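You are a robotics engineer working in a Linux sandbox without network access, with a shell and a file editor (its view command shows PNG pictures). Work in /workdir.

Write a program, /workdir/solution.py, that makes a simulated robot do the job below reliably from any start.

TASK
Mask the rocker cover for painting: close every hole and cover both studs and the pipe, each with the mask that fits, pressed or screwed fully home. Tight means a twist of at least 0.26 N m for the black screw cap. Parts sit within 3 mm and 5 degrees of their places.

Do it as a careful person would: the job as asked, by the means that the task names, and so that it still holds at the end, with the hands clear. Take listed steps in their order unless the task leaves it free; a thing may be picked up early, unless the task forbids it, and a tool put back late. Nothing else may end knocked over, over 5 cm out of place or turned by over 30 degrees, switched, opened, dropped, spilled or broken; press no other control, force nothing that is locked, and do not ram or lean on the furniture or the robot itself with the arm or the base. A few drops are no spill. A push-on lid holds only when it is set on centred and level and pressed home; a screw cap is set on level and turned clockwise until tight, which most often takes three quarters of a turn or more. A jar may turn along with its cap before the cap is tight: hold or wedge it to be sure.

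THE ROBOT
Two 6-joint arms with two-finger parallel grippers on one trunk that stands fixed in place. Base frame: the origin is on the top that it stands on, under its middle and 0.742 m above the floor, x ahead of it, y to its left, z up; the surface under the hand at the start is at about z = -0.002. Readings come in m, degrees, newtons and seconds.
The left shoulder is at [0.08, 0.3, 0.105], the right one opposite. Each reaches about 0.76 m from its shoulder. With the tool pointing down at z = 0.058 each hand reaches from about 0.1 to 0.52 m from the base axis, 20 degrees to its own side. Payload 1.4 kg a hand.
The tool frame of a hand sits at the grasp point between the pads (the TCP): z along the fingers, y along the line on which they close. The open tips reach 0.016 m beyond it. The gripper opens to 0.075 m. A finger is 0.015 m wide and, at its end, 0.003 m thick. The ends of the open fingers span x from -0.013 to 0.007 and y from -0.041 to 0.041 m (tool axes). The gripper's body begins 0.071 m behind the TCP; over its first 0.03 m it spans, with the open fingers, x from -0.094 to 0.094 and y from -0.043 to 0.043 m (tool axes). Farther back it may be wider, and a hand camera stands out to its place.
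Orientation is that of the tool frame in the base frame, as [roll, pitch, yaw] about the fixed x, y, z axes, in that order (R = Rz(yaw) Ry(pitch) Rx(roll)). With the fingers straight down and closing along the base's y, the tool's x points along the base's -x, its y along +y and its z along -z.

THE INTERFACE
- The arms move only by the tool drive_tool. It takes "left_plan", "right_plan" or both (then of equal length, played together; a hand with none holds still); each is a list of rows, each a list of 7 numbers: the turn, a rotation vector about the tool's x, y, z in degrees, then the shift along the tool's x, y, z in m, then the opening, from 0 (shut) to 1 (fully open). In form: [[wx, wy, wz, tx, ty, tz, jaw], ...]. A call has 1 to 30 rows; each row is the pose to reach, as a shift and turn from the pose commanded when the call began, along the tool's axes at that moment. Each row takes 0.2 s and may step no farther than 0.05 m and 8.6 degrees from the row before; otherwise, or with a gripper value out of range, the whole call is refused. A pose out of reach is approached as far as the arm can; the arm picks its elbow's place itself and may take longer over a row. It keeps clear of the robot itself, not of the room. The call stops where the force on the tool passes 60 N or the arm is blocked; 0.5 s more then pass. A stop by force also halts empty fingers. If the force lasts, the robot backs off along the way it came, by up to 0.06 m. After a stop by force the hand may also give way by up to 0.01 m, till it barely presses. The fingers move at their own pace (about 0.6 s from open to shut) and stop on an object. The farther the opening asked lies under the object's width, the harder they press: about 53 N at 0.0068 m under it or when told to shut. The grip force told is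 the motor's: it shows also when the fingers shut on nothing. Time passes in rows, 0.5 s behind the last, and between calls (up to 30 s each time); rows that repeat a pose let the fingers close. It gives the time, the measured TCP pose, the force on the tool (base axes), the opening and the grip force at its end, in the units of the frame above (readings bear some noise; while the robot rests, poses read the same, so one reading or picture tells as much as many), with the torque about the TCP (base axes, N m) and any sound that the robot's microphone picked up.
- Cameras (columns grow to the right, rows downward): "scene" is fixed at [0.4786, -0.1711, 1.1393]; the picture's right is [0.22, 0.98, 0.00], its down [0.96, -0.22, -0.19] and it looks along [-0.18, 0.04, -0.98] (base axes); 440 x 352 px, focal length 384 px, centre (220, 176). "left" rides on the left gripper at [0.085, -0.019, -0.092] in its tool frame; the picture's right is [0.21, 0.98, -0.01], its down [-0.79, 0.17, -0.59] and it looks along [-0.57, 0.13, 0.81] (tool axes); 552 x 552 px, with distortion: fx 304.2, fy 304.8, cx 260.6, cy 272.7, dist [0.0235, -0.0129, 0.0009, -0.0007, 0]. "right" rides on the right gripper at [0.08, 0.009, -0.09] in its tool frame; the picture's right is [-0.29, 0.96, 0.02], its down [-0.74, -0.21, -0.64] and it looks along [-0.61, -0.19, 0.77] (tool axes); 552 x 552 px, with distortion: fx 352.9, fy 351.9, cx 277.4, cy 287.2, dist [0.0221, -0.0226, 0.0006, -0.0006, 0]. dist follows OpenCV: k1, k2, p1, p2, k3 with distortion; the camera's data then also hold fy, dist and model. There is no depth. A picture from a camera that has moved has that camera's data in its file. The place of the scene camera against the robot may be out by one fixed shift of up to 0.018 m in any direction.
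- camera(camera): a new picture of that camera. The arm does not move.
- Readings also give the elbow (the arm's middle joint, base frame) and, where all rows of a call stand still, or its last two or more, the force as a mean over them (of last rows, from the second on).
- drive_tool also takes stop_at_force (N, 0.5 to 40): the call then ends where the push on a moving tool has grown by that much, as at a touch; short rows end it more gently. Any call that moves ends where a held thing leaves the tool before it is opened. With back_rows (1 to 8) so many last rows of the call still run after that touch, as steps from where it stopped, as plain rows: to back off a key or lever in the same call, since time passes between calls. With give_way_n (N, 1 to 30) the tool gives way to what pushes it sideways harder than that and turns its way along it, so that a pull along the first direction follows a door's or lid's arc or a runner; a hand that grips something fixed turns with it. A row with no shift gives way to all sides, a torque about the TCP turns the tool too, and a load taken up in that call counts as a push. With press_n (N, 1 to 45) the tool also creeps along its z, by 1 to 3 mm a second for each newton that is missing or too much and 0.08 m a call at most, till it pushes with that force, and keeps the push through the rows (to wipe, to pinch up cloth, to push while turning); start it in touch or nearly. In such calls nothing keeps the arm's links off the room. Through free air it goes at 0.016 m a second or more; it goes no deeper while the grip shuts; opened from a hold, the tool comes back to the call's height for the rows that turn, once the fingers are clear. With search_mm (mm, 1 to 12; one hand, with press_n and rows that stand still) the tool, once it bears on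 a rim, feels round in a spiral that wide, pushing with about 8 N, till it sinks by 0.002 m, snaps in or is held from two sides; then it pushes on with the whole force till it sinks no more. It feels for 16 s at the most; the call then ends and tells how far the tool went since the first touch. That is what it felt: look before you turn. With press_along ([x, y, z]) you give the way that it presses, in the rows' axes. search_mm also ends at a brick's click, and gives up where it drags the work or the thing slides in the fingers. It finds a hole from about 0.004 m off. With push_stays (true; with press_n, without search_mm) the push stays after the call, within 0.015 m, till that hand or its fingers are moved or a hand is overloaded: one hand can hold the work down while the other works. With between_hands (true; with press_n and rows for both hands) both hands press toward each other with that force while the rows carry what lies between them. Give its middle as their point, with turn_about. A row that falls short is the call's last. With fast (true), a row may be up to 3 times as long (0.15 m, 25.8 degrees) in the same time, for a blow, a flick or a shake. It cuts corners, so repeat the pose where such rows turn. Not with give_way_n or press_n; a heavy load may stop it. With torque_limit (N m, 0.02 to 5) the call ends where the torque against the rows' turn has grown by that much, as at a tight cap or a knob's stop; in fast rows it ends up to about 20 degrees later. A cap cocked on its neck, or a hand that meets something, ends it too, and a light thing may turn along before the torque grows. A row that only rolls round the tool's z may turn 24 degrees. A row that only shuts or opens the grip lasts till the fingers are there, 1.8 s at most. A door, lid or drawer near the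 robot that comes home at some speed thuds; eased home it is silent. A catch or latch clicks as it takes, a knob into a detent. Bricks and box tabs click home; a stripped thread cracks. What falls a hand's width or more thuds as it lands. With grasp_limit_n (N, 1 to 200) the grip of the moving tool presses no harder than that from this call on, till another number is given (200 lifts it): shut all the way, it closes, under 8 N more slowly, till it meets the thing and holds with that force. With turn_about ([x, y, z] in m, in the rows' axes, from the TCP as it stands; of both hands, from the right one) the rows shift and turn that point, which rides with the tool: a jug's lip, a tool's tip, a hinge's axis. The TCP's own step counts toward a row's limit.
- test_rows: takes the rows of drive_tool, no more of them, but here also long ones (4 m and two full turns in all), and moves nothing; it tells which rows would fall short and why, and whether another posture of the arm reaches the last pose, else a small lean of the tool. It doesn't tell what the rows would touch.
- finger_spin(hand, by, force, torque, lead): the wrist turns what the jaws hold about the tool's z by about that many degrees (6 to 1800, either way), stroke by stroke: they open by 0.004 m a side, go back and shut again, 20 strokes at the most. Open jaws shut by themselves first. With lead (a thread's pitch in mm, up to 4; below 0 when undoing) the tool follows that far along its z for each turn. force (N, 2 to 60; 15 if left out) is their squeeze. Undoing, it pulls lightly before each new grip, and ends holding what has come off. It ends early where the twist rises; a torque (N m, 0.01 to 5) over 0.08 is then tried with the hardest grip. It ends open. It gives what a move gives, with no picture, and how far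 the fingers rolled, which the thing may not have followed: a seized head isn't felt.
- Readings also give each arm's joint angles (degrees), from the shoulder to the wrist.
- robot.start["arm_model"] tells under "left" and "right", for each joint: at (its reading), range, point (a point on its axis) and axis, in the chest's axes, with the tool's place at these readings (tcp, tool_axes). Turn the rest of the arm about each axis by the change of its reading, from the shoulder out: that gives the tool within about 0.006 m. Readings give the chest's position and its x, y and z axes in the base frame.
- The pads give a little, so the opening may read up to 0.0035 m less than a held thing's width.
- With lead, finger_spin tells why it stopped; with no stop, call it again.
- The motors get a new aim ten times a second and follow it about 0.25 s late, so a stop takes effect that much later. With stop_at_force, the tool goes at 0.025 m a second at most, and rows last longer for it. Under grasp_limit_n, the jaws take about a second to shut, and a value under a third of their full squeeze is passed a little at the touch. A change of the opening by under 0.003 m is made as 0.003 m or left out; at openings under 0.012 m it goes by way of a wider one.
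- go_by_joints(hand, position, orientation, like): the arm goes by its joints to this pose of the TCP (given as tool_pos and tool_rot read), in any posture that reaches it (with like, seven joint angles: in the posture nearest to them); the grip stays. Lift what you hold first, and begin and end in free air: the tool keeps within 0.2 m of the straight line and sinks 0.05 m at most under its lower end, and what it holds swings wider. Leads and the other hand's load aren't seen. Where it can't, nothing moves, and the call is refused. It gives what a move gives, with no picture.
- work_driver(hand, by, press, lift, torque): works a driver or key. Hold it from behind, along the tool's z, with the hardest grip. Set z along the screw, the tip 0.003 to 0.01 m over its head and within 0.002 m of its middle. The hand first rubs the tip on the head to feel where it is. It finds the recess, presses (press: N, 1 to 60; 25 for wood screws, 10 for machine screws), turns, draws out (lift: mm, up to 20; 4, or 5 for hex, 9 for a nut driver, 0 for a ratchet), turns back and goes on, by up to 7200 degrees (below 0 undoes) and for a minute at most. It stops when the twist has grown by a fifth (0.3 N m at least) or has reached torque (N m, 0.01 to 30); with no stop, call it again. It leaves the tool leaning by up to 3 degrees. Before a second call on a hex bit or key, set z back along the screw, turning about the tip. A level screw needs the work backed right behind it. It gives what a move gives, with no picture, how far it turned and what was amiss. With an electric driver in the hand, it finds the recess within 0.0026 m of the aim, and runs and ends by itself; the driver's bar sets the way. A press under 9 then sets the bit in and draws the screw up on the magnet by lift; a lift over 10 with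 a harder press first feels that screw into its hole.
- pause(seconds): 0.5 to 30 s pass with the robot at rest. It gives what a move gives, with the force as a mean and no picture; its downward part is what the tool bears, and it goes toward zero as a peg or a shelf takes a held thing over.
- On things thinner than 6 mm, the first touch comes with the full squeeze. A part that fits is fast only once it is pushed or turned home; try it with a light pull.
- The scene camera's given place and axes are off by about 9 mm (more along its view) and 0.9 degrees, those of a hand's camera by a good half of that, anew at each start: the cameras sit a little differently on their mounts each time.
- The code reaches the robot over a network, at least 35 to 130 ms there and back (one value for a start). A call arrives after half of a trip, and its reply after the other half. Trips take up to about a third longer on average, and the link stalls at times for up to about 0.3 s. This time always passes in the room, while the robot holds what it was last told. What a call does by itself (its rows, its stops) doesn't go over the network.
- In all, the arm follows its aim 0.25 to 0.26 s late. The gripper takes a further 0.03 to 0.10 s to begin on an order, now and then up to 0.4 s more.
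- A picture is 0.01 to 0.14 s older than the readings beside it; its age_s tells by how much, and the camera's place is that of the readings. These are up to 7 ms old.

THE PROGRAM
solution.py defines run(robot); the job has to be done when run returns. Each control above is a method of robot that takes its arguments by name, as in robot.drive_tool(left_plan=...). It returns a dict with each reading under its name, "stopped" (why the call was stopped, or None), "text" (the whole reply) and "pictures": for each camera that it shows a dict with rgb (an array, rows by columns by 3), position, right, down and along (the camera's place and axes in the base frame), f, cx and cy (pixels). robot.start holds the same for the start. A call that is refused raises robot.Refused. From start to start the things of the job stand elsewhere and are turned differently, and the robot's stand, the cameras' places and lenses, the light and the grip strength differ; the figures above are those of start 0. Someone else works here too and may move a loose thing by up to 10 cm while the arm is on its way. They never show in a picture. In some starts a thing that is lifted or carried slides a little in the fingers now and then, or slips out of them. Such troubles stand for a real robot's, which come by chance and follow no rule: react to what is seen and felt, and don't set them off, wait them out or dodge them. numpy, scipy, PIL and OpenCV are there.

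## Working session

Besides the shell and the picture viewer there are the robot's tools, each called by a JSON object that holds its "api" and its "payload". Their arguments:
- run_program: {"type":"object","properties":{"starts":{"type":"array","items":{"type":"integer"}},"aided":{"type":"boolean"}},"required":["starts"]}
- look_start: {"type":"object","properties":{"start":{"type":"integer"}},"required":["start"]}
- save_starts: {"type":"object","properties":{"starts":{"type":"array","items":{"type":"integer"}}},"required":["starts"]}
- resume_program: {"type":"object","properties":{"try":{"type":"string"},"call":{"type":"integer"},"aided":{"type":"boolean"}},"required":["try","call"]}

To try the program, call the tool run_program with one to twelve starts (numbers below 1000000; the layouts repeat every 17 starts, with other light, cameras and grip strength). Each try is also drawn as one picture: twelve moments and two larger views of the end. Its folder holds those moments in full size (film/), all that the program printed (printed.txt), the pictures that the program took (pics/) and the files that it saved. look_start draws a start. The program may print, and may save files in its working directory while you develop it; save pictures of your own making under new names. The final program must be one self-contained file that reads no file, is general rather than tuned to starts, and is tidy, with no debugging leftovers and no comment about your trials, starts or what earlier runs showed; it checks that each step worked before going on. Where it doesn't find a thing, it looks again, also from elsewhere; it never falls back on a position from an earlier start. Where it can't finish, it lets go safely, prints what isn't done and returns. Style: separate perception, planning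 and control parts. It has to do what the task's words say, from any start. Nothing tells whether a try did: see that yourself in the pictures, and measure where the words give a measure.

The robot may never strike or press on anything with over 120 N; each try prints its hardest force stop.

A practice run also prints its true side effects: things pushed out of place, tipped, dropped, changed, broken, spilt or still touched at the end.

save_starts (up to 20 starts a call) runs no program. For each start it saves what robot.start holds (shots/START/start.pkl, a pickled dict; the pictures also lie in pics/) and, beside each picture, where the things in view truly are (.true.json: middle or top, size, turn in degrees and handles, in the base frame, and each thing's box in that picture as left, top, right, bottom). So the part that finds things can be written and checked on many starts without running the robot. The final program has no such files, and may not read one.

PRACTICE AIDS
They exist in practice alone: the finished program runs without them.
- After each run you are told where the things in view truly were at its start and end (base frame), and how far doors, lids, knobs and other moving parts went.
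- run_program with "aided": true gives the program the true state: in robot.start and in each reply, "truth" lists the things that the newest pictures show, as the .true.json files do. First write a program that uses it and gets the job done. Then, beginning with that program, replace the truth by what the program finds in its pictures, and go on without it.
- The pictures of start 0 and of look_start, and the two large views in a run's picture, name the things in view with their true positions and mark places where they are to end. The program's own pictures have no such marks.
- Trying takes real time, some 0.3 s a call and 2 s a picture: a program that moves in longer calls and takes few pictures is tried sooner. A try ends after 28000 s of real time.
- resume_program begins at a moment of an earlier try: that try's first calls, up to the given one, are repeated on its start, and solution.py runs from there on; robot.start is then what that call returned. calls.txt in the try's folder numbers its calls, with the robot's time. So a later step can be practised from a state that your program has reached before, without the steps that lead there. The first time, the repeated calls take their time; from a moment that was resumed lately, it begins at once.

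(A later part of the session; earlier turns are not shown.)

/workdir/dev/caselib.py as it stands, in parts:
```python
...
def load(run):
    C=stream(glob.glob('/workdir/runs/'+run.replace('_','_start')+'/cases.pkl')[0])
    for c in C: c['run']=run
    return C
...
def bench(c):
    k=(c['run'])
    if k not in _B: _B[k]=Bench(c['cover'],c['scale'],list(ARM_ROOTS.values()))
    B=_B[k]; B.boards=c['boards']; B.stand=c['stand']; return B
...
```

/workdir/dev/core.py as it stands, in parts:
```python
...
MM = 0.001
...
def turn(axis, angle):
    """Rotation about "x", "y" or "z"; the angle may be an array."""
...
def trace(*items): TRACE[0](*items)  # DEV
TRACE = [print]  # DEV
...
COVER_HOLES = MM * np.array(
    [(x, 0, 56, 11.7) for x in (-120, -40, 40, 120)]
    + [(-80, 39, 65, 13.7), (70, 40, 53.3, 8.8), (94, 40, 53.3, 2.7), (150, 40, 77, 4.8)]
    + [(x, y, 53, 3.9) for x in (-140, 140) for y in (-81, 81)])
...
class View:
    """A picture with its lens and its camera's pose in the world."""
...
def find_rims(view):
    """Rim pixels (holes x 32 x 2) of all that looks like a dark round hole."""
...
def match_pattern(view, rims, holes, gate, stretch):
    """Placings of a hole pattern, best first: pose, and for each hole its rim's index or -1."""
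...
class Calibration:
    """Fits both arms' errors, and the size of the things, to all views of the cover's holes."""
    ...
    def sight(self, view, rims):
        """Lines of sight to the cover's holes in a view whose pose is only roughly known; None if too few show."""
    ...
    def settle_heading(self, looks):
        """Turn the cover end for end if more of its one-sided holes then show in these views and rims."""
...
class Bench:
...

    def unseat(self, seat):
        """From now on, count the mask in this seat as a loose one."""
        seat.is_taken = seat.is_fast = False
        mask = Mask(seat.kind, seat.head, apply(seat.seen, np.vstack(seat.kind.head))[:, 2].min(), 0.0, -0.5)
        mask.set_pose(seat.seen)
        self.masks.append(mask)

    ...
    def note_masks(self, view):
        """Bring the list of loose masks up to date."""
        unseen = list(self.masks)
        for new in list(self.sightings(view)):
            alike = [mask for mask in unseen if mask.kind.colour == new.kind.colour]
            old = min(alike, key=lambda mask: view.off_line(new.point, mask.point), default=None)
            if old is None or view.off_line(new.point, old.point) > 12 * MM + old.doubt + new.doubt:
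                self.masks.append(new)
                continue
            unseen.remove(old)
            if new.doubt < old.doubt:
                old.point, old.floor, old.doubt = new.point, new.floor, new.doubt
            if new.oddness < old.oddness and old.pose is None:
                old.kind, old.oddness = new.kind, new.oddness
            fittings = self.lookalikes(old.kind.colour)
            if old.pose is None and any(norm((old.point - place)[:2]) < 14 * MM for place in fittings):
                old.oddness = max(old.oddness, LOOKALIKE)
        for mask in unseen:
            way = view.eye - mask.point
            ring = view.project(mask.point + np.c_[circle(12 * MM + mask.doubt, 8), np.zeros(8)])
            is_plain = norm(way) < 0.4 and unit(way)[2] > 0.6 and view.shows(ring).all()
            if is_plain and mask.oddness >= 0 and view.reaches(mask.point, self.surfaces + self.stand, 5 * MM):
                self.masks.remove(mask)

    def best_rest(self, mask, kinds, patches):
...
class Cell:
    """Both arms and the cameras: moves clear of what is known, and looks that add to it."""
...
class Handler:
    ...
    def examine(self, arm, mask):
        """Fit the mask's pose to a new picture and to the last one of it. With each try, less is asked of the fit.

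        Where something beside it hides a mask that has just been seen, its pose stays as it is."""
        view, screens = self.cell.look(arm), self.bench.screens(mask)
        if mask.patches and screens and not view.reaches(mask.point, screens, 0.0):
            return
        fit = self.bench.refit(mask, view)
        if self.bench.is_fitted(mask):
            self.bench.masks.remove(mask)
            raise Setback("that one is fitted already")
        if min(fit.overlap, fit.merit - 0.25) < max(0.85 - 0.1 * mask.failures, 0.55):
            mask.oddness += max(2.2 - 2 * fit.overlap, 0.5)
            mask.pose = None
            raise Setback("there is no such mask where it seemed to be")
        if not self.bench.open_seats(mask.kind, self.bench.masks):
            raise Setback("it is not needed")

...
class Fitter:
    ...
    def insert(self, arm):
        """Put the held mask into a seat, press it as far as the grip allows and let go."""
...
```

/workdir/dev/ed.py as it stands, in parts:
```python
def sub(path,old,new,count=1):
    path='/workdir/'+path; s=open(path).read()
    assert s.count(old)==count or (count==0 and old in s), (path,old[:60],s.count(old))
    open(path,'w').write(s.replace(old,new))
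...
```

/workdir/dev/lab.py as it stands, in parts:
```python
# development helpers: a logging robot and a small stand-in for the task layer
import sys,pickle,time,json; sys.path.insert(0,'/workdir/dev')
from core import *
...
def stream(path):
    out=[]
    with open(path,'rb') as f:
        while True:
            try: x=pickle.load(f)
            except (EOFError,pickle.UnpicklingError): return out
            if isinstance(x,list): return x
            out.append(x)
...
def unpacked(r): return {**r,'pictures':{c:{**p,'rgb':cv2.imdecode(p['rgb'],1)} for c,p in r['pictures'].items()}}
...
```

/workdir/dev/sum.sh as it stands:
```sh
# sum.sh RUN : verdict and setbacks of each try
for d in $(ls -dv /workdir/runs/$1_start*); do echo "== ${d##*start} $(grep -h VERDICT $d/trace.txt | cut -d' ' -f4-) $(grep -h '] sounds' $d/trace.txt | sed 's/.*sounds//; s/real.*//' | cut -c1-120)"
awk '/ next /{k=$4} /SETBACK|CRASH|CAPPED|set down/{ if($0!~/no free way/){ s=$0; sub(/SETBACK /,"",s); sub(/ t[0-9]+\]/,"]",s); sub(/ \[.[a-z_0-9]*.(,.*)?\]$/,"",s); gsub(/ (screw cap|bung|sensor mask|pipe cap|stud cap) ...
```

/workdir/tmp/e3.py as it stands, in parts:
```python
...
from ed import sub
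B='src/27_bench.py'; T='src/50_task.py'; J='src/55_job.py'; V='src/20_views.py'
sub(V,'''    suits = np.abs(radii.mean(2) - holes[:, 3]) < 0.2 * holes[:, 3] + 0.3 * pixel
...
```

```bash
cd /workdir && cat > tmp/e4.py <<'E'
import sys; sys.path.insert(0,'/workdir/dev')
from ed import sub
B='src/27_bench.py'; T='src/50_task.py'; J='src/55_job.py'; V='src/20_views.py'
s=open('/workdir/'+J).read().replace('self.bench.masks.remove(mask)','self.bench.forget(mask)'); open('/workdir/'+J,'w').write(s)
sub(B,'''                self.masks.remove(mask)
''','''                self.forget(mask)
''')
sub(B,'''    def unseat(self, seat):''','''    def forget(self, mask):
        self.masks = [each for each in self.masks if each is not mask]

    def unseat(self, seat):''')
E
python tmp/e4.py; sh dev/build.sh; cat > tmp/t3.py <<'E'
import sys,glob,os,time; sys.path.insert(0,'/workdir/dev')
from lab import *
import core
from core import *
TRACE[0]=lambda *a:print(*a,end=' | ')
for d in sorted(glob.glob('/workdir/runs/035_start*')):
    L=stream(d+'/log.pkl'); looks=[]; cover=None
    for n,l in enumerate(L[:90]):
        if l[0]=='camera' and n>3:
            v=View(list(unpacked(l[2])['pictures'].values())[0]); r=find_rims(v)
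            if l[1]['camera']!='scene': looks.append((v,r))
            elif cover is None: cover=match_pattern(v,r,COVER_HOLES,9*MM,0.2)[0][0]; sv=v,r
    C=Calibration({},cover@turn('z',np.pi),1.); looks=[l for l in looks if C.sight(*l) is not None]; t=time.time(); C.settle_heading(looks)
    print(d[-8:],len(looks),np.allclose(C.cover,cover),round(time.time()-t,1),np.isfinite(C.sight(*sv)[:,0]).sum())
E
python tmp/t3.py
```

```text
heading 0 33 | start165 16 True 0.9 6
heading 0 34 | start167 13 True 0.6 6
heading 0 55 | start168 20 True 1.1 5
heading 0 34 | start169 14 True 0.7 6
heading 0 44 | start170 18 True 0.7 7
heading 0 38 | start171 13 True 0.7 5
heading 0 25 | start182 15 True 0.7 6
heading 0 29 | start199 15 True 0.7 7
heading 0 42 | _start50 18 True 1.0 6
heading 0 44 | _start51 20 True 0.9 7
```

```bash
cd /workdir && cat dev/refit.py; cat dev/cases.py | head -40
```

```text
# refit.py RUN TAG[,TAG] [n ...] [-v] : fits again offline, prints errors against the truth; pictures of the listed ones
import sys; sys.path.insert(0,'/workdir/dev')
from caselib import *
args=[a for a in sys.argv[1:] if a[0]!='-']; only=list(map(int,args[2:])); last={}; ims=[]; E={}
if '-v' in sys.argv: VERBOSE.append(1)
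def tr(tag,*a):
    if isinstance(a[0],Kind): last['a']=a
    else: print('   ',tag,*[x.ravel() if isinstance(x,np.ndarray) else x for x in a])
TRACE[0]=tr; t0=time.time()
for run in args[0].split(','):
  C=load(run); m=None
  for i,c in enumerate(C):
    needed=c['tag']=='examine' and i+1<len(C) and C[i+1]['n'] in only and C[i+1]['tag']=='examine' and C[i+1]['args'][3]
    if c['tag'] not in args[1] or (only and c['n'] not in only and not needed): continue
    v=cases.unpack_view(c['view']); k=kind_of(c); a=c['args']; last.clear()
    if c['tag']=='held':
        pushed=len(a)>3 and (a[3] is True or np.ndim(a[3]) and a[3][2]>3*MM); held=a[1]
        fit_held(k,v,a[0],held,a[2],bool(pushed))
    elif c['tag']=='seated': fit_seated(k,v,*a)
    else:
        B=bench(c); m=Mask(k,a[0],a[1],a[2],0,patches=m.patches if m and a[3] else []); B.masks=[m]; B.refit(m,v)
    if not last: print(c['n'],'nothing'); continue
    k,shape,f,P=last['a'][:4]; p=apply(f.pose,k.middle[None])[0]; t,tilt=truth_of(c,p); mine=np.arccos(f.pose[2,2])/DEG; e=(p-t)/MM
    E.setdefault((c['tag'],k.name),[]).append([*e,mine-tilt,f.overlap,f.merit])
    if only or abs(mine-tilt)>6 or f.overlap<.8 or abs(e[2])>4: print(run,c['n'],c['tag'],k.name.split()[0],f'tilt {mine:.0f}/{tilt} ov {f.overlap:.2f}/{f.merit:.2f}',e.round(1))
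    if c['n'] in only: ims.append(overlay(v,shape,f.pose,220,f"{c['n']} {f.overlap:.2f}/{f.merit:.2f}",zoom=.6,patch=P[-1] if '-p' in sys.argv else None))
if not only:
    for k,e in E.items(): print(*k,len(e),'median',np.nanmedian(e,0).round(2),'mad',(1.5*np.nanmedian(abs(e-np.nanmedian(e,0)),0))[:4].round(1))
print('cpu',round(time.time()-t0))
if ims: ims+=[ims[0]*0]*(-len(ims)%6 if len(ims)>6 else 0); cv2.imwrite('/workdir/tmp/a.png',np.vstack([np.hstack(ims[i:i+6]) for i in range(0,len(ims),6)]))
# records the inputs of every fit, with the truth, for offline tests
import sys,pickle,copy; sys.path.insert(0,'/workdir/dev')
import numpy as np, cv2, core
def pack_view(v):
    d=dict(vars(v)); d['rgb']=cv2.imencode('.png',v.rgb)[1]; d['hidden']=cv2.imencode('.png',v.hidden)[1]; return copy.deepcopy(d)
def unpack_view(d):
    v=core.View.__new__(core.View); vars(v).update({"doubt":.003,**copy.deepcopy(d)}); v.rgb=cv2.imdecode(d['rgb'],1); v.hidden=cv2.imdecode(d['hidden'],0); return v
def record(R,T):
    S={}; F=open('cases.pkl','wb')
    init=core.Bench.__init__
    def init2(B,*a): init(B,*a); S['B']=B
    core.Bench.__init__=init2
    def add(tag,kind,view,**k):
        B=S['B']; pickle.dump(dict(tag=tag,n=len(T.fits),call=len(R.log)-1,kind=kind.name,scale=B.scale,cover=B.cover,view=pack_view(view),truth=R.truth,truth0=list(R.fixed.values()),boards=copy.deepcopy(B.boards),stand=B.stand,**copy.deepcopy(k)),F); F.flush()
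    fh,fs,rf=core.fit_held,core.fit_seated,core.Bench.refit
    def fit_held(kind,view,*a,**k): add('held',kind,view,args=a,kw=k); return fh(kind,view,*a,**k)
    def fit_seated(kind,view,*a): add('seated',kind,view,args=a); return fs(kind,view,*a)
    def refit(B,m,view): add('examine',m.kind,view,args=(m.point,m.floor,m.doubt,len(m.patches))); return rf(B,m,view)
    core.fit_held,core.fit_seated,core.Bench.refit=fit_held,fit_seated,refit
```

```bash
cd /workdir && cat > dev/exp.py <<'E'
# experiments by start number (only starts saved under shots/)
import pickle,numpy as np,core
from core import *
def number(R,among):
    for n in among:
        s=pickle.load(open(f'/workdir/shots/{n}/start.pkl','rb'))
        if np.allclose(s['pictures']['scene']['position'],R.start['pictures']['scene']['position'],atol=1e-4): return n
def setup(R):
    if number(R,range(50,60)) is not None:
        core.trace('EXP flip')
        find=core.Cell.find_cover
        core.Cell.find_cover=lambda C: find(C)@turn('z',np.pi)
E
sh dev/build.sh; python dev/lint.py | grep -v "unused const"; cat solution.py; cat src/40_control.py
```

```text
import sys; sys.path.insert(0,'/workdir/dev')
from wrap import run
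# ======================================================================================
# Control
# ======================================================================================

class Stopped(Setback):
    """The robot ended a move early."""


class Arm:
    """Drives one arm. It keeps count of the commanded joint angles, since the soft joints
    rest short of them, and learns by how much they do so in each direction."""

    ROW_SHIFT, ROW_TURN, ROWS_PER_CALL = 45 * MM, 8 * DEG, 21
    SETTLING_ROWS = 3

    def __init__(self, robot, readings, hand):
        self.robot, self.readings, self.hand = robot, readings, hand
        self.root, self.heard = ARM_ROOTS[hand], ""
        self.model = ArmModel(self.root, inverse(self.read_pose) @ reported_pose(self.picture()))
        self.aim, self.jaw = self.q, self.opening
        self.play = np.outer([-1, 1], [0.35, 1.1, 0.8, 0.6, 0.8, 0.75]) * DEG
        self.correction = np.eye(4)
        self.load, self.held, self.part, self.width = None, None, TOP, 0.0
        self.team, self.barred, self.pace = [self], [], 1.0

    # Readings

    def reading(self, name):
        return np.array(self.readings[f"{self.hand}_{name}"], float)

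    @property
    def read_pose(self):
        rotation = Rotation.from_euler("xyz", self.reading("tool_rot"), degrees=True)
        return to_pose(np.r_[self.reading("tool_pos"), rotation.as_rotvec()])

    @property
    def q(self):
        """The joints' angles; the tool's pose tells them more finely, where it leaves no doubt."""
        side = INWARD[self.hand]
        angles = (np.delete(self.reading("joint angles"), 2) - [0, 0, 0, 0, 90, 0]) * [side, 1, 1, 1, side, side] * DEG
        solved = solve_joints(inverse(self.root) @ self.read_pose)
        return solved if np.abs(solved - angles).max() < 0.5 * DEG else angles

    @property
    def opening(self):
        return float(self.reading("opening"))

    @property
    def is_gripping(self):
        return self.opening > 3 * MM and self.reading("gripper_force") > 0.7

    @property
    def has_snapped(self):
        """Whether a mask has been heard to go home, and not to come out again."""
        return self.heard.rfind("snap") > self.heard.rfind("pop")

    @property
    def tool(self):
        """The tool's true pose, as far as it is known."""
        return self.model.tool(self.q, self.aim - self.q) @ self.correction

    def joints(self, tool):
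        return self.model.joints(tool @ inverse(self.correction), self.aim - self.q)

    def picture(self):
        return self.note(self.robot.camera(camera=self.hand))["pictures"][self.hand]

    # Moves

    def plan(self, aims):
        """Rows for these commanded angles, as drive_tool takes them."""
        twists = to_twist(inverse(forward(self.aim)) @ forward(np.array(aims)))
        rows = np.c_[twists[:, 3:] / DEG, twists[:, :3], np.full(len(aims), min(self.jaw / FULL_OPENING, 1.0))]
        return {f"{self.hand}_plan": rows.tolist()}

    def steps(self, aims, pace):
        """Commanded angles, one for each row, that lead through these postures."""
        rows = [self.aim]
        for aim in aims:
            if not np.isfinite(aim).all():
                raise Setback("out of reach")
            aim = np.clip(aim, JOINT_LOW, JOINT_HIGH)
            poses = forward(np.linspace(rows[-1], aim, 21))
            twists = to_twist(inverse(poses[:-1]) @ poses[1:]) * 20 / pace
            count = max(norm(twists[:, :3]).max() / self.ROW_SHIFT, norm(twists[:, 3:]).max() / self.ROW_TURN)
            rows += list(np.linspace(rows[-1], aim, int(count) + 2)[1:])
        return rows[1:]

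    def can_travel(self, postures, onward):
        """Whether the robot's own guard lets the arm through these postures, and on to the further ones."""
        rows = self.steps(self.led_through(postures), 1.0)
        rows = rows[::-1][::1 + len(rows) // 28][::-1] + [self.led_through([postures[-1], q])[-1] for q in onward]
        text = self.note(self.robot.test_rows(**self.plan(rows)))["text"]
        if "would meet" in text: trace("test", text[text.index("(") + 1:][:75])  # DEV
        return "would meet" not in text

    def command(self, aims, pace=1.0, rest=SETTLING_ROWS, **options):
        """Send the commanded angles through these postures."""
        rows = self.steps(aims, pace)
        rows += ([self.aim] + rows)[-1:] * rest
        for batch in np.array_split(rows, 1 + (len(rows) - 1) // self.ROWS_PER_CALL):
            reply = self.note(self.robot.drive_tool(**self.plan(batch), **options))
            self.aim = batch[-1]
            if reply["stopped"] or "out of reach" in reply["text"]:
                trace("stopped", reply["stopped"], [line for line in reply["text"].split("\n") if "reach" in line])  # DEV
                for arm in self.team:
                    arm.regain_aim()
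                raise Stopped(reply["stopped"] or "the arm fell short")

    def note(self, reply):
        self.readings.update(reply)
        self.heard += str(reply.get("heard") or "")
        return reply

    def regain_aim(self):
        """After a stop the commanded pose is unknown: command the present one anew."""
        self.aim = self.q
        try:
            self.note(self.robot.go_by_joints(
                hand=self.hand, position=self.reading("tool_pos").tolist(),
                orientation=self.reading("tool_rot").tolist(), like=self.reading("joint angles").tolist()))
        except self.robot.Refused as refusal:
            print(f"The {self.hand} arm keeps its aim: {refusal}")

    def led(self, goal):
        """Commanded angles that bring the joints to `goal` in spite of their play."""
        change = goal - self.q
        return np.where(np.abs(change) < 0.04 * DEG, self.aim, goal + np.where(change > 0, self.play[1], self.play[0]))

    def led_through(self, postures):
        """Commanded angles for a series of postures. Before a single move the play is taken up, to keep it straight."""
        if len(postures) == 1:
            return self.led(postures[0]) - np.outer([0.9, 0.0], postures[0] - self.q)
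        return postures + np.where(postures[-1] > postures[-2], self.play[1], self.play[0])

    def travel(self, postures, pace=1.0):
        """Go through postures in free air and come to rest in the last."""
        before = ([self.q] + list(postures))[-2]
        self.command(self.led_through(postures), pace)
        if np.abs(self.aim - self.q).max() > 4 * DEG:
            trace("lag", (self.aim - self.q) / DEG, self.reading("contact_force"))  # DEV
            self.regain_aim()
            return
        moved = np.outer([-1, 1], self.q - before) > 0.15 * DEG
        lead = np.clip(self.aim - self.q, -2.5 * DEG, 2.5 * DEG)
        self.play = np.where(moved, 0.6 * self.play + 0.4 * lead, self.play)

    def reach(self, tool, tolerance=np.inf, pace=0.5):
        """Move to a near pose, and again while the tool is farther from it than the tolerance."""
        for _ in range(3):
            self.travel([self.joints(tool)], pace)
            if norm((self.tool - tool)[:3, 3]) < tolerance:
                break

    def place_of(self, point):
        return apply(self.tool, point[None])[0]

    def trim(self, point, target, axis, tolerance):
        """Bring a point of the tool onto a line by the two light wrist joints."""
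        across = np.linalg.svd(axis[None])[2][1:]
        for attempt in range(8):
            miss = across @ (target - self.place_of(point))
            if norm(miss) < tolerance * (1 + attempt / 8):
                return
            change = np.zeros(6)
            change[3:5] = np.linalg.lstsq(across @ jacobian(self.q, point)[:3, 3:5], miss, rcond=0.1)[0]
            lead = np.clip(np.sign(change) * (self.aim - self.q), 0.45 * DEG, 1.2 * DEG)
            aim = self.q + np.clip(0.9 * change, -4 * DEG, 4 * DEG) + np.sign(change) * lead
            self.command([np.where(np.abs(change) > 2.2 * tolerance, aim, self.aim)], rest=1)

    def lower(self, point, level):
        """Move a point of the tool down to a level or until it is held up.

        Only the shoulder turns, so that the other joints stick and the aim sideways is kept."""
        for step in range(5):
            before, aim = self.q, self.aim.copy()
            angle = (level - self.place_of(point)[2]) / jacobian(before, point)[2, 1]
            if angle < 0.3 * DEG:
                return
            aim[1] = max(aim[1], before[1] + self.play[1, 1]) + np.clip(angle, 0.7 * DEG, (1.1 if step else 1.6) * DEG)
            self.command([aim], 0.15, rest=1)
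            if step and self.q[1] - before[1] < 0.45 * DEG:
                return

    def raised(self, tool, height):
        """A pose above this one, as upright as the arm's reach allows."""
        axis = np.cross(unit(tool[:3, 3] - self.model.base()[:3, 3]), UP)
        for lean in np.array([0, 3, 6, 10, 15, 25]) * DEG:
            goal = shift(z=height) @ turned_about(tool, tool[:3, 3], axis * lean)
            if joint_room(self.joints(goal)) > 0.5 * DEG:
                return goal
        return shift(z=height) @ tool

    def rise(self, height):
        self.reach(self.raised(self.tool, height))

    def relax(self):
        """Take the strain out of the joints."""
        with contextlib.suppress(Stopped):
            self.command([self.q], 0.5, rest=1)

    def set_jaw(self, opening):
        self.jaw = opening
        self.command([], rest=5)

    def grip(self, width, share=0.0):
        """Close the fingers; returns whether they may hold something this wide.

        A soft thing hardly resists, so they close on it in two steps and only to a share of its width."""
        self.width = width
        if not share:
            self.set_jaw(0.0)
            return self.is_gripping and width - 5 * MM < self.opening < width + 2 * MM
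        for opening in (width + 0.5 * MM, share * width):
            with contextlib.suppress(Stopped):
                self.set_jaw(opening)
        return self.opening < width + 2 * MM

    def release(self):
        self.load = None
        self.set_jaw(max(self.width + 2 * FINGER_GAP, self.opening + FINGER_GAP))
```

{"api": "run_program", "payload": {"starts": [165,182,168,169,216,172,52,173,174,175], "aided": true}}

```text
start 165: the program ran to its end; ended at 1204 s after 881 calls; force stops 0; side effects: none; picture: runs/036_start165/film.png
truly, at the start (base frame, m): blue bung middle [0.031, -0.543, 0.015], turned -88.0 degrees; blue bung middle [0.094, -0.478, 0.015], turned -45.0 degrees; blue bung middle [0.524, 0.176, 0.015], turned -62.0 degrees; blue bung middle [0.206, 0.172, 0.015], turned 35.0 degrees; yellow bung middle [-0.029, -0.535, 0.006], turned 115.0 degrees; yellow bung middle [0.306, -0.004, 0.005], turned 97.0 degrees; yellow bung middle [0.119, -0.666, 0.006], turned -83.0 degrees; yellow bung middle [0.143, -0.138, 0.006], turned 128.0 degrees; red pipe cap middle [0.407, 0.138, 0.034], turned 63.0 degrees; black screw cap middle [0.423, -0.356, 0.013], turned 33.0 degrees; orange sensor mask middle [0.523, 0.046, 0.012], turned 159.0 degrees; rocker cover middle [0.282, -0.25, 0.041], turned 82.0 degrees; mask board middle [0.342, 0.083, 0.008], turned 81.0 degrees; mask board middle [0.276, -0.619, 0.008], turned 74.0 degrees
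truly, at the end (base frame, m): blue bung middle [0.265, -0.378, 0.058], turned -18.0 degrees; blue bung middle [0.277, -0.293, 0.058], turned 32.0 degrees; blue bung middle [0.3, -0.124, 0.058], turned -105.0 degrees; blue bung middle [0.288, -0.208, 0.058], turned -22.0 degrees; yellow bung middle [0.217, -0.091, 0.056], turned 121.0 degrees; yellow bung middle [0.177, -0.387, 0.056], turned -39.0 degrees; yellow bung middle [0.389, -0.114, 0.056], turned 171.0 degrees; yellow bung middle [0.348, -0.411, 0.056], turned 38.0 degrees; green stud cap middle [0.315, -0.341, 0.068], turned -136.0 degrees; green stud cap middle [0.339, -0.172, 0.068], turned -20.0 degrees; red pipe cap middle [0.262, -0.086, 0.07], turned -53.0 degrees; black screw cap middle [0.23, -0.33, 0.072], turned 82.0 degrees; orange sensor mask middle [0.252, -0.16, 0.057], turned 81.0 degrees; mask board middle [0.276, -0.619, 0.008], turned 74.0 degrees

start 182: the program ran to its end; ended at 1385 s after 1012 calls; force stops 0; side effects: wm sensor on the floor; picture: runs/036_start182/film.png
truly, at the start (base frame, m): blue bung middle [0.031, -0.543, 0.015], turned -88.0 degrees; blue bung middle [0.094, -0.478, 0.015], turned -45.0 degrees; blue bung middle [0.524, 0.176, 0.015], turned -62.0 degrees; blue bung middle [0.206, 0.172, 0.015], turned 35.0 degrees; yellow bung middle [-0.028, -0.538, 0.006], turned 175.0 degrees; yellow bung middle [0.308, -0.003, 0.005], turned 97.0 degrees; yellow bung middle [0.119, -0.663, 0.006], turned -121.0 degrees; yellow bung middle [0.142, -0.141, 0.006], turned -171.0 degrees; red pipe cap middle [0.407, 0.138, 0.034], turned 63.0 degrees; black screw cap middle [0.423, -0.356, 0.013], turned 33.0 degrees; orange sensor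 mask middle [0.523, 0.046, 0.012], turned 159.0 degrees; rocker cover middle [0.282, -0.25, 0.041], turned 82.0 degrees; mask board middle [0.342, 0.083, 0.008], turned 81.0 degrees; mask board middle [0.276, -0.619, 0.008], turned 74.0 degrees
truly, at the end (base frame, m): blue bung middle [0.265, -0.378, 0.058], turned -20.0 degrees; blue bung middle [0.277, -0.293, 0.058], turned 38.0 degrees; blue bung middle [0.3, -0.124, 0.058], turned -106.0 degrees; blue bung middle [0.288, -0.208, 0.058], turned -20.0 degrees; yellow bung middle [0.388, -0.114, 0.056], turned 36.0 degrees; yellow bung middle [0.176, -0.387, 0.056], turned 67.0 degrees; yellow bung middle [0.217, -0.091, 0.056], turned 101.0 degrees; yellow bung middle [0.348, -0.411, 0.056], turned -126.0 degrees; green stud cap middle [0.315, -0.341, 0.068], turned -131.0 degrees; green stud cap middle [0.339, -0.172, 0.068], turned -18.0 degrees; red pipe cap middle [0.262, -0.086, 0.07], turned 45.0 degrees; black screw cap middle [0.23, -0.33, 0.072], turned 82.0 degrees; mask board middle [0.276, -0.619, 0.008], turned 74.0 degrees

start 168: the program ran to its end; ended at 1173 s after 892 calls; force stops 1, the hardest at 60 N; side effects: none; picture: runs/036_start168/film.png
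truly, at the start (base frame, m): blue bung middle [0.462, -0.553, 0.017], turned -82.0 degrees; blue bung middle [0.104, -0.609, 0.017], turned -28.0 degrees; blue bung middle [0.169, 0.071, 0.017], turned -32.0 degrees; blue bung middle [0.513, 0.255, 0.017], turned -49.0 degrees; yellow bung middle [0.163, -0.524, 0.008], turned -159.0 degrees; yellow bung middle [0.365, 0.299, 0.008], turned 138.0 degrees; green stud cap middle [0.368, 0.24, 0.032], turned 155.0 degrees; red pipe cap middle [0.418, 0.192, 0.035], turned -40.0 degrees; black screw cap middle [0.228, -0.609, 0.015], turned 15.0 degrees; orange sensor mask middle [0.462, 0.083, 0.014], turned -177.0 degrees; mask board middle [0.356, 0.181, 0.011], turned 83.0 degrees; rocker cover middle [0.316, -0.151, 0.041], turned 83.0 degrees; mask board middle [0.275, -0.49, 0.011], turned 84.0 degrees
truly, at the end (base frame, m): blue bung middle [0.303, -0.267, 0.056], turned -62.0 degrees; blue bung middle [0.312, -0.189, 0.056], turned 68.0 degrees; blue bung middle [0.331, -0.034, 0.056], turned -27.0 degrees; blue bung middle [0.322, -0.112, 0.056], turned -106.0 degrees; yellow bung middle [0.38, -0.296, 0.055], turned 95.0 degrees; yellow bung middle [0.412, -0.024, 0.054], turned 52.0 degrees; yellow bung middle [0.255, -0.005, 0.054], turned 52.0 degrees; yellow bung middle [0.222, -0.277, 0.054], turned -16.0 degrees; green stud cap middle [0.349, -0.233, 0.066], turned -177.0 degrees; green stud cap middle [0.367, -0.078, 0.066], turned 112.0 degrees; red pipe cap middle [0.296, 0.0, 0.067], turned -79.0 degrees; black screw cap middle [0.27, -0.224, 0.069], turned 133.0 degrees; orange sensor mask middle [0.287, -0.068, 0.055], turned 83.0 degrees; mask board middle [0.276, -0.49, 0.011], turned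 84.0 degrees

start 169: the program ran to its end; ended at 1363 s after 1010 calls; force stops 0; side effects: none; picture: runs/036_start169/film.png
truly, at the start (base frame, m): blue bung middle [0.501, -0.31, 0.013], turned 32.0 degrees; blue bung middle [0.519, -0.43, 0.013], turned 32.0 degrees; blue bung middle [0.174, -0.173, 0.013], turned -124.0 degrees; blue bung middle [0.503, -0.009, 0.013], turned 45.0 degrees; yellow bung middle [0.234, -0.446, 0.003], turned -108.0 degrees; yellow bung middle [0.466, 0.145, 0.003], turned 146.0 degrees; yellow bung middle [0.175, -0.587, 0.003], turned -97.0 degrees; yellow bung middle [0.262, 0.118, 0.003], turned 161.0 degrees; red pipe cap middle [0.271, -0.626, 0.031], turned 8.0 degrees; black screw cap middle [0.17, -0.488, 0.011], turned -96.0 degrees; orange sensor mask middle [0.255, 0.293, 0.009], turned -87.0 degrees; rocker cover middle [0.338, -0.175, 0.037], turned 85.0 degrees; mask board middle [0.366, 0.159, 0.006], turned -95.0 degrees; mask board middle [0.323, -0.565, 0.006], turned -83.0 degrees
truly, at the end (base frame, m): blue bung middle [0.328, -0.294, 0.053], turned 15.0 degrees; blue bung middle [0.334, -0.214, 0.053], turned 32.0 degrees; blue bung middle [0.341, -0.134, 0.053], turned -139.0 degrees; blue bung middle [0.347, -0.055, 0.053], turned 24.0 degrees; yellow bung middle [0.268, -0.028, 0.051], turned -17.0 degrees; yellow bung middle [0.43, -0.041, 0.051], turned -50.0 degrees; green stud cap middle [0.386, -0.098, 0.062], turned 90.0 degrees; red pipe cap middle [0.31, -0.021, 0.064], turned 117.0 degrees; black screw cap middle [0.292, -0.251, 0.066], turned -53.0 degrees; orange sensor mask middle [0.304, -0.091, 0.051], turned 85.0 degrees; mask board middle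 [0.323, -0.565, 0.006], turned -83.0 degrees

start 216: the program ran to its end; ended at 1190 s after 910 calls; force stops 0; side effects: none; picture: runs/036_start216/film.png
truly, at the start (base frame, m): blue bung middle [0.031, -0.543, 0.015], turned -88.0 degrees; blue bung middle [0.094, -0.478, 0.015], turned -45.0 degrees; blue bung middle [0.524, 0.176, 0.015], turned -62.0 degrees; blue bung middle [0.206, 0.172, 0.015], turned 35.0 degrees; yellow bung middle [-0.028, -0.538, 0.006], turned 175.0 degrees; yellow bung middle [0.306, -0.001, 0.006], turned 92.0 degrees; yellow bung middle [0.119, -0.663, 0.006], turned -115.0 degrees; yellow bung middle [0.142, -0.141, 0.006], turned -171.0 degrees; green stud cap middle [0.318, -0.571, 0.032], turned -169.0 degrees; green stud cap middle [0.325, 0.147, 0.032], turned 22.0 degrees; red pipe cap middle [0.407, 0.138, 0.034], turned 63.0 degrees; black screw cap middle [0.423, -0.356, 0.013], turned 33.0 degrees; orange sensor mask middle [0.523, 0.046, 0.012], turned 159.0 degrees; rocker cover middle [0.282, -0.25, 0.041], turned 82.0 degrees; mask board middle [0.342, 0.083, 0.008], turned 81.0 degrees; mask board middle [0.276, -0.619, 0.008], turned 74.0 degrees
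truly, at the end (base frame, m): blue bung middle [0.277, -0.292, 0.058], turned 3.0 degrees; blue bung middle [0.265, -0.377, 0.058], turned 16.0 degrees; blue bung middle [0.3, -0.123, 0.058], turned -103.0 degrees; blue bung middle [0.288, -0.208, 0.058], turned 107.0 degrees; yellow bung middle [0.217, -0.09, 0.056], turned 103.0 degrees; yellow bung middle [0.176, -0.386, 0.056], turned 88.0 degrees; yellow bung middle [0.389, -0.114, 0.056], turned -1.0 degrees; yellow bung middle [0.348, -0.41, 0.056], turned -85.0 degrees; green stud cap middle [0.315, -0.341, 0.068], turned -129.0 degrees; green stud cap middle [0.339, -0.171, 0.068], turned -14.0 degrees; red pipe cap middle [0.262, -0.085, 0.07], turned -34.0 degrees; black screw cap middle [0.23, -0.329, 0.072], turned 72.0 degrees; orange sensor mask middle [0.252, -0.159, 0.057], turned 82.0 degrees; mask board middle [0.276, -0.619, 0.008], turned 74.0 degrees

start 172: the program ran to its end; ended at 1227 s after 946 calls; force stops 1, the hardest at 60 N; side effects: none; picture: runs/036_start172/film.png
truly, at the start (base frame, m): blue bung middle [0.222, -0.498, 0.011], turned 102.0 degrees; blue bung middle [0.607, -0.457, 0.011], turned -56.0 degrees; blue bung middle [0.126, 0.183, 0.011], turned 97.0 degrees; blue bung middle [0.576, 0.116, 0.011], turned 171.0 degrees; yellow bung middle [0.496, -0.196, 0.002], turned -37.0 degrees; yellow bung middle [0.195, 0.207, 0.002], turned 125.0 degrees; yellow bung middle [0.505, -0.331, 0.002], turned 110.0 degrees; yellow bung middle [0.229, 0.039, 0.002], turned 175.0 degrees; green stud cap middle [0.355, 0.345, 0.027], turned 35.0 degrees; green stud cap middle [0.345, -0.316, 0.027], turned -169.0 degrees; red pipe cap middle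 [0.41, -0.327, 0.03], turned 155.0 degrees; black screw cap middle [0.212, -0.292, 0.009], turned 13.0 degrees; orange sensor mask middle [0.36, 0.428, 0.008], turned -136.0 degrees; mask board middle [0.353, 0.309, 0.005], turned 93.0 degrees; mask board middle [0.363, -0.37, 0.005], turned 82.0 degrees; rocker cover middle [0.354, -0.047, 0.036], turned 90.0 degrees
truly, at the end (base frame, m): blue bung middle [0.353, -0.087, 0.052], turned -180.0 degrees; blue bung middle [0.354, -0.169, 0.052], turned 11.0 degrees; blue bung middle [0.353, -0.005, 0.052], turned 161.0 degrees; blue bung middle [0.352, 0.077, 0.052], turned 145.0 degrees; yellow bung middle [0.438, -0.189, 0.051], turned -47.0 degrees; yellow bung middle [0.435, 0.099, 0.051], turned -67.0 degrees; yellow bung middle [0.269, 0.097, 0.05], turned -26.0 degrees; green stud cap middle [0.396, 0.037, 0.062], turned 63.0 degrees; red pipe cap middle [0.311, 0.108, 0.064], turned 166.0 degrees; black screw cap middle [0.314, -0.128, 0.066], turned 118.0 degrees; orange sensor mask middle [0.311, 0.036, 0.051], turned 90.0 degrees; mask board middle [0.363, -0.37, 0.005], turned 82.0 degrees; mask board middle [0.353, 0.309, 0.005], turned 93.0 degrees

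start 52: the program ran to its end; ended at 1409 s after 1087 calls; force stops 2, the hardest at 64 N; side effects: none; picture: runs/036_start52/film.png
truly, at the start (base frame, m): blue bung middle [0.487, -0.09, 0.014], turned -9.0 degrees; blue bung middle [0.449, 0.143, 0.014], turned 108.0 degrees; blue bung middle [0.528, -0.261, 0.014], turned -144.0 degrees; blue bung middle [0.418, -0.643, 0.014], turned -14.0 degrees; yellow bung middle [0.401, 0.112, 0.006], turned -177.0 degrees; yellow bung middle [0.145, -0.272, 0.006], turned -63.0 degrees; yellow bung middle [0.356, 0.237, 0.006], turned -18.0 degrees; green stud cap middle [0.376, -0.523, 0.029], turned 61.0 degrees; red pipe cap middle [0.325, -0.553, 0.031], turned 78.0 degrees; black screw cap middle [0.125, 0.082, 0.012], turned 33.0 degrees; orange sensor mask middle [0.514, -0.641, 0.011], turned -78.0 degrees; mask board middle [0.279, 0.152, 0.008], turned -54.0 degrees; mask board middle [0.375, -0.494, 0.008], turned -75.0 degrees; rocker cover middle [0.319, -0.17, 0.037], turned -75.0 degrees
truly, at the end (base frame, m): blue bung middle [0.347, -0.278, 0.052], turned -34.0 degrees; blue bung middle [0.291, -0.062, 0.052], turned 91.0 degrees; blue bung middle [0.328, -0.206, 0.052], turned -129.0 degrees; blue bung middle [0.31, -0.134, 0.052], turned 67.0 degrees; yellow bung middle [0.425, -0.277, 0.05], turned -139.0 degrees; yellow bung middle [0.359, -0.025, 0.05], turned -39.0 degrees; red pipe cap middle [0.39, -0.295, 0.062], turned 117.0 degrees; black screw cap middle [0.335, -0.088, 0.064], turned 73.0 degrees; orange sensor mask middle [0.374, -0.232, 0.05], turned -75.0 degrees; mask board middle [0.375, -0.494, 0.008], turned -75.0 degrees

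start 173: the program ran to its end; ended at 1116 s after 865 calls; force stops 1, the hardest at 60 N; side effects: none; picture: runs/036_start173/film.png
truly, at the start (base frame, m): blue bung middle [0.191, -0.038, 0.01], turned -10.0 degrees; blue bung middle [0.34, -0.379, 0.01], turned 156.0 degrees; blue bung middle [0.219, 0.218, 0.01], turned 6.0 degrees; blue bung middle [0.209, 0.438, 0.01], turned 142.0 degrees; yellow bung middle [0.476, -0.141, 0.001], turned 23.0 degrees; yellow bung middle [0.482, 0.564, 0.001], turned 152.0 degrees; yellow bung middle [0.466, -0.362, 0.001], turned -132.0 degrees; yellow bung middle [0.484, 0.509, 0.001], turned 146.0 degrees; green stud cap middle [0.415, -0.204, 0.025], turned -166.0 degrees; green stud cap middle [0.432, 0.47, 0.025], turned -148.0 degrees; red pipe cap middle [0.482, 0.434, 0.028], turned -99.0 degrees; black screw cap middle [0.485, -0.083, 0.008], turned 158.0 degrees; orange sensor mask middle [0.597, 0.203, 0.007], turned 81.0 degrees; mask board middle [0.428, -0.263, 0.004], turned 86.0 degrees; mask board middle [0.419, 0.412, 0.004], turned 78.0 degrees; rocker cover middle [0.37, 0.108, 0.034], turned 82.0 degrees
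truly, at the end (base frame, m): blue bung middle [0.387, 0.225, 0.049], turned 42.0 degrees; blue bung middle [0.353, -0.009, 0.049], turned -148.0 degrees; blue bung middle [0.375, 0.147, 0.049], turned 6.0 degrees; blue bung middle [0.364, 0.069, 0.049], turned 76.0 degrees; yellow bung middle [0.31, 0.256, 0.047], turned -7.0 degrees; yellow bung middle [0.468, 0.233, 0.048], turned 20.0 degrees; green stud cap middle [0.422, 0.18, 0.059], turned 175.0 degrees; red pipe cap middle [0.352, 0.26, 0.06], turned -132.0 degrees; black screw cap middle [0.321, 0.035, 0.062], turned 73.0 degrees; orange sensor mask middle [0.342, 0.191, 0.048], turned 83.0 degrees

start 174: the program ran to its end; ended at 1295 s after 982 calls; force stops 0; side effects: none; picture: runs/036_start174/film.png
truly, at the start (base frame, m): blue bung middle [0.225, -0.44, 0.011], turned 36.0 degrees; blue bung middle [0.189, -0.624, 0.011], turned -88.0 degrees; blue bung middle [0.19, -0.07, 0.011], turned 34.0 degrees; blue bung middle [0.354, 0.086, 0.011], turned -38.0 degrees; yellow bung middle [0.114, 0.018, 0.002], turned 151.0 degrees; yellow bung middle [0.525, -0.427, 0.002], turned -60.0 degrees; yellow bung middle [0.085, -0.055, 0.002], turned 174.0 degrees; green stud cap middle [0.392, -0.471, 0.025], turned 11.0 degrees; red pipe cap middle [0.339, 0.254, 0.028], turned 156.0 degrees; black screw cap middle [0.266, -0.514, 0.009], turned -180.0 degrees; orange sensor mask middle [0.54, 0.094, 0.008], turned 74.0 degrees; mask board middle [0.327, 0.19, 0.005], turned 110.0 degrees; mask board middle [0.382, -0.509, 0.005], turned 95.0 degrees; rocker cover middle [0.349, -0.159, 0.034], turned 96.0 degrees
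truly, at the end (base frame, m): blue bung middle [0.362, -0.271, 0.048], turned 80.0 degrees; blue bung middle [0.346, -0.122, 0.048], turned 7.0 degrees; blue bung middle [0.354, -0.197, 0.048], turned 1.0 degrees; blue bung middle [0.338, -0.048, 0.048], turned -52.0 degrees; yellow bung middle [0.26, -0.038, 0.046], turned -118.0 degrees; yellow bung middle [0.411, -0.021, 0.046], turned -30.0 degrees; yellow bung middle [0.44, -0.281, 0.046], turned -21.0 degrees; green stud cap middle [0.397, -0.23, 0.057], turned 41.0 degrees; green stud cap middle [0.381, -0.081, 0.057], turned 168.0 degrees; red pipe cap middle [0.297, -0.024, 0.058], turned 98.0 degrees; black screw cap middle [0.322, -0.238, 0.06], turned 169.0 degrees; orange sensor mask middle [0.305, -0.089, 0.047], turned 96.0 degrees; mask board middle [0.382, -0.509, 0.005], turned 95.0 degrees

start 175: the program ran to its end; ended at 1203 s after 875 calls; force stops 2, the hardest at 60 N; side effects: none; picture: runs/036_start175/film.png
truly, at the start (base frame, m): blue bung middle [0.601, -0.336, 0.012], turned 42.0 degrees; blue bung middle [0.328, -0.602, 0.014], turned -76.0 degrees; blue bung middle [0.37, 0.3, 0.012], turned 158.0 degrees; blue bung middle [0.513, 0.133, 0.012], turned -160.0 degrees; yellow bung middle [0.464, -0.512, 0.002], turned -48.0 degrees; yellow bung middle [0.543, -0.207, 0.002], turned 71.0 degrees; yellow bung middle [0.618, -0.22, 0.002], turned -26.0 degrees; yellow bung middle [0.162, 0.253, 0.002], turned -91.0 degrees; green stud cap middle [0.292, -0.47, 0.028], turned -10.0 degrees; green stud cap middle [0.326, 0.214, 0.028], turned 2.0 degrees; red pipe cap middle [0.38, 0.231, 0.031], turned 37.0 degrees; black screw cap middle [0.2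, -0.35, 0.01], turned -143.0 degrees; orange sensor mask middle [0.113, 0.062, 0.008], turned -56.0 degrees; mask board middle [0.288, -0.514, 0.005], turned 104.0 degrees; mask board middle [0.315, 0.181, 0.005], turned 97.0 degrees; rocker cover middle [0.339, -0.163, 0.037], turned 96.0 degrees
truly, at the end (base frame, m): blue bung middle [0.343, -0.205, 0.054], turned 74.0 degrees; blue bung middle [0.351, -0.289, 0.054], turned -29.0 degrees; blue bung middle [0.335, -0.121, 0.054], turned 105.0 degrees; blue bung middle [0.327, -0.037, 0.054], turned 167.0 degrees; yellow bung middle [0.268, -0.318, 0.052], turned -57.0 degrees; yellow bung middle [0.24, -0.024, 0.052], turned 29.0 degrees; yellow bung middle [0.41, -0.008, 0.052], turned -155.0 degrees; yellow bung middle [0.438, -0.302, 0.052], turned -26.0 degrees; green stud cap middle [0.391, -0.243, 0.064], turned 36.0 degrees; green stud cap middle [0.375, -0.075, 0.064], turned -30.0 degrees; red pipe cap middle [0.282, -0.01, 0.065], turned -4.0 degrees; black screw cap middle [0.306, -0.251, 0.068], turned -150.0 degrees; orange sensor mask middle [0.289, -0.083, 0.052], turned 97.0 degrees; mask board middle [0.288, -0.514, 0.005], turned 104.0 degrees
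```

```bash
cd /workdir; sh dev/sum.sh 036 20 | sed 's/\[[0-9]*\] [a-z]* absent; //g' | cut -c1-700; grep -n "orange" runs/036_start182/trace.txt | head -40 | cut -c1-170
```

```text
== 52 0 t=1399 bla-0.1 blu+0.1 blu+0.1 blu+0.1 blu+0.1 ora-0.8 red-1.2 gre-0.4 gre-0.4 yel-0.0 yel-0.0 yel-0.0 yel-0.0  [] 
[827] yellow the fingers did not close on it as planned; 
== 165 0 t=1174 bla-0.5 blu-0.6 blu-0.6 blu-0.6 blu-0.6 ora-0.3 red-1.5 gre-0.3 gre-0.3 yel-0.5 yel-0.5 yel-0.5 yel-0.5  [] 
[396] set down orange [138.4 -1.4 15.9]; [453] set down red [108.4 -3.7 14.2]; [653] set down yellow [151.7 -20.4 9.9]; 
== 168 0 t=1154 bla-0.1 blu-0.3 blu-0.3 blu-0.3 blu-0.3 ora-0.2 red-1.1 gre+0.8 gre+0.8 yel+0.6 yel-0.4 yel-0.4 yel-0.4  [] 
[691] yellow stopped in row 4 (right hand): the force on the tool pass; 
== 169 0 t=1353 bla+0.3 blu+0.4 blu+0.4 blu+0.4 blu+0.4 ora-0.4 red-0.7 gre+0.3 gre+0.3 yel+0.4 yel+0.4 yel+0.4 yel+0.4  [] 
[417] set down orange [183.4 46.5 16.1]; [722] yellow stopped in row 6 (left hand): the held thing left the too; [726] yellow it has slipped out of the fingers; 
== 172 0 t=1212 bla+0.4 blu-0.2 blu-0.2 blu-0.2 blu-0.2 ora+0.0 red-0.6 gre+0.5 gre+0.5 yel+0.8 yel-0.2 yel+0.8 yel-0.2  [] 
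== 173 1 t=1105 bla-0.6 blu-0.8 blu-0.8 blu-0.8 blu-0.8 ora-0.6 red-1.6 gre+0.3 gre+0.3 yel+0.2 yel-! yel+0.2 yel-0.8  [] 
== 174 0 t=1285 bla-0.1 blu+0.1 blu+0.1 blu+0.1 blu+0.1 ora+0.2 red-1.2 gre+0.6 gre+0.6 yel-0.1 yel-0.1 yel-0.1 yel-0.1  [] 
[418] orange the fingers did not close on it as planned; [531] green stopped in row 6 (left hand): the held thing left the tool; [535] green it has slipped out of the fingers; [701] yellow stopped in row 9 (left hand): the held thing left the too; [705] yellow it has slipped out of the fingers; 
== 175 0 t=1192 bla+0.9 blu+0.6 blu+0.6 blu+0.6 blu+0.6 ora-0.2 red-1.0 gre+1.1 gre+1.1 yel+0.7 yel+0.7 yel+0.7 yel+0.7  [] 
== 182 1 t=1358 bla-0.3 blu-0.4 blu-0.4 blu-0.4 blu-0.4 ora-!? red-1.3 gre-0.0 gre-0.0 yel-0.3 yel-0.3 yel-0.3 yel-0.3  [(429, 'thud'), (430, 'thud, thud'), (431, 'thud, thud')] 
[431] orange stopped in row 9 (left hand): the held thing left the too; [435] orange it has slipped out of the fingers; [714] set down yellow [132.7 -1.4 8.9]; [906] red it is not needed; [928] red it is not needed; [952] red it is not needed; 
== 216 0 t=1162 bla+0.1 blu-0.1 blu-0.1 blu-0.1 blu-0.1 ora+0.2 red-0.8 gre+0.4 gre+0.4 yel+0.1 yel+0.1 yel+0.1 yel+0.1  [] 
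[789] set down yellow [115.4 32.3 9.7]; 
70:[405 t493] next orange sensor mask [529.2 29.0 12.0] 0.0418 1
71:[408 t497] examine #37 orange [521.3 28.9 15.7] tilt 18 ov 0.98/1.61 0
73:[411 t502] examine #38 orange [522.0 29.1 14.5] tilt 19 ov 0.98/1.60 0
75:[424 t522] held #39 orange tilt 20 ov 0.95/1.15 [3.7 1.2 2.9 0.4 -11.2 -0.0]
77:[431 t535] SETBACK orange sensor mask stopped in row 9 (left hand): the held thing left the tool; the commanded pose is now the measured one ['advance', 'set_down', 'a
78:[432 t535] held #40 orange tilt 46 ov 0.03/-0.22 [-3.4 -0.2 1.0 1.7 -0.4 -2.3]
79:[435 t538] SETBACK orange sensor mask it has slipped out of the fingers ['advance', 'see_held']
80:[435 t538] next orange sensor mask [110.8 -55.4 10.0] 0 1
81:[440 t547] examine #41 orange [109.0 -46.4 47.2] tilt 86 ov 0.55/0.34 23.5
82:[440 t547] SETBACK orange sensor mask there is no such mask where it seemed to be ['pick', 'examine']
208:[850 t1146] examine #109 orange [286.7 98.3 48.0] tilt 131 ov 0.60/0.64 23.5
213:[863 t1168] examine #110 orange [247.9 -539.1 45.2] tilt 146 ov 0.69/0.72 23.5
221:[875 t1188] examine #112 orange [210.3 -630.3 47.7] tilt 164 ov 0.82/0.78 23.5
236:[909 t1243] next orange sensor mask [298.7 141.3 35.5] 2.13 1
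237:[912 t1245] examine #115 orange [294.3 126.6 43.9] tilt 152 ov 0.40/0.44 23.5
238:[912 t1245] SETBACK orange sensor mask there is no such mask where it seemed to be ['pick', 'examine']
240:[915 t1250] next orange sensor mask [408.9 127.5 35.5] 2.31 1
241:[918 t1253] examine #116 orange [406.2 95.0 43.9] tilt 127 ov 0.89/0.81 23.5
242:[918 t1253] SETBACK orange sensor mask there is no such mask where it seemed to be ['pick', 'examine']
268:[995 t1358] PRINT Not done: the orange sensor mask at x = 0.25, y = -0.18 is not fitted.
```

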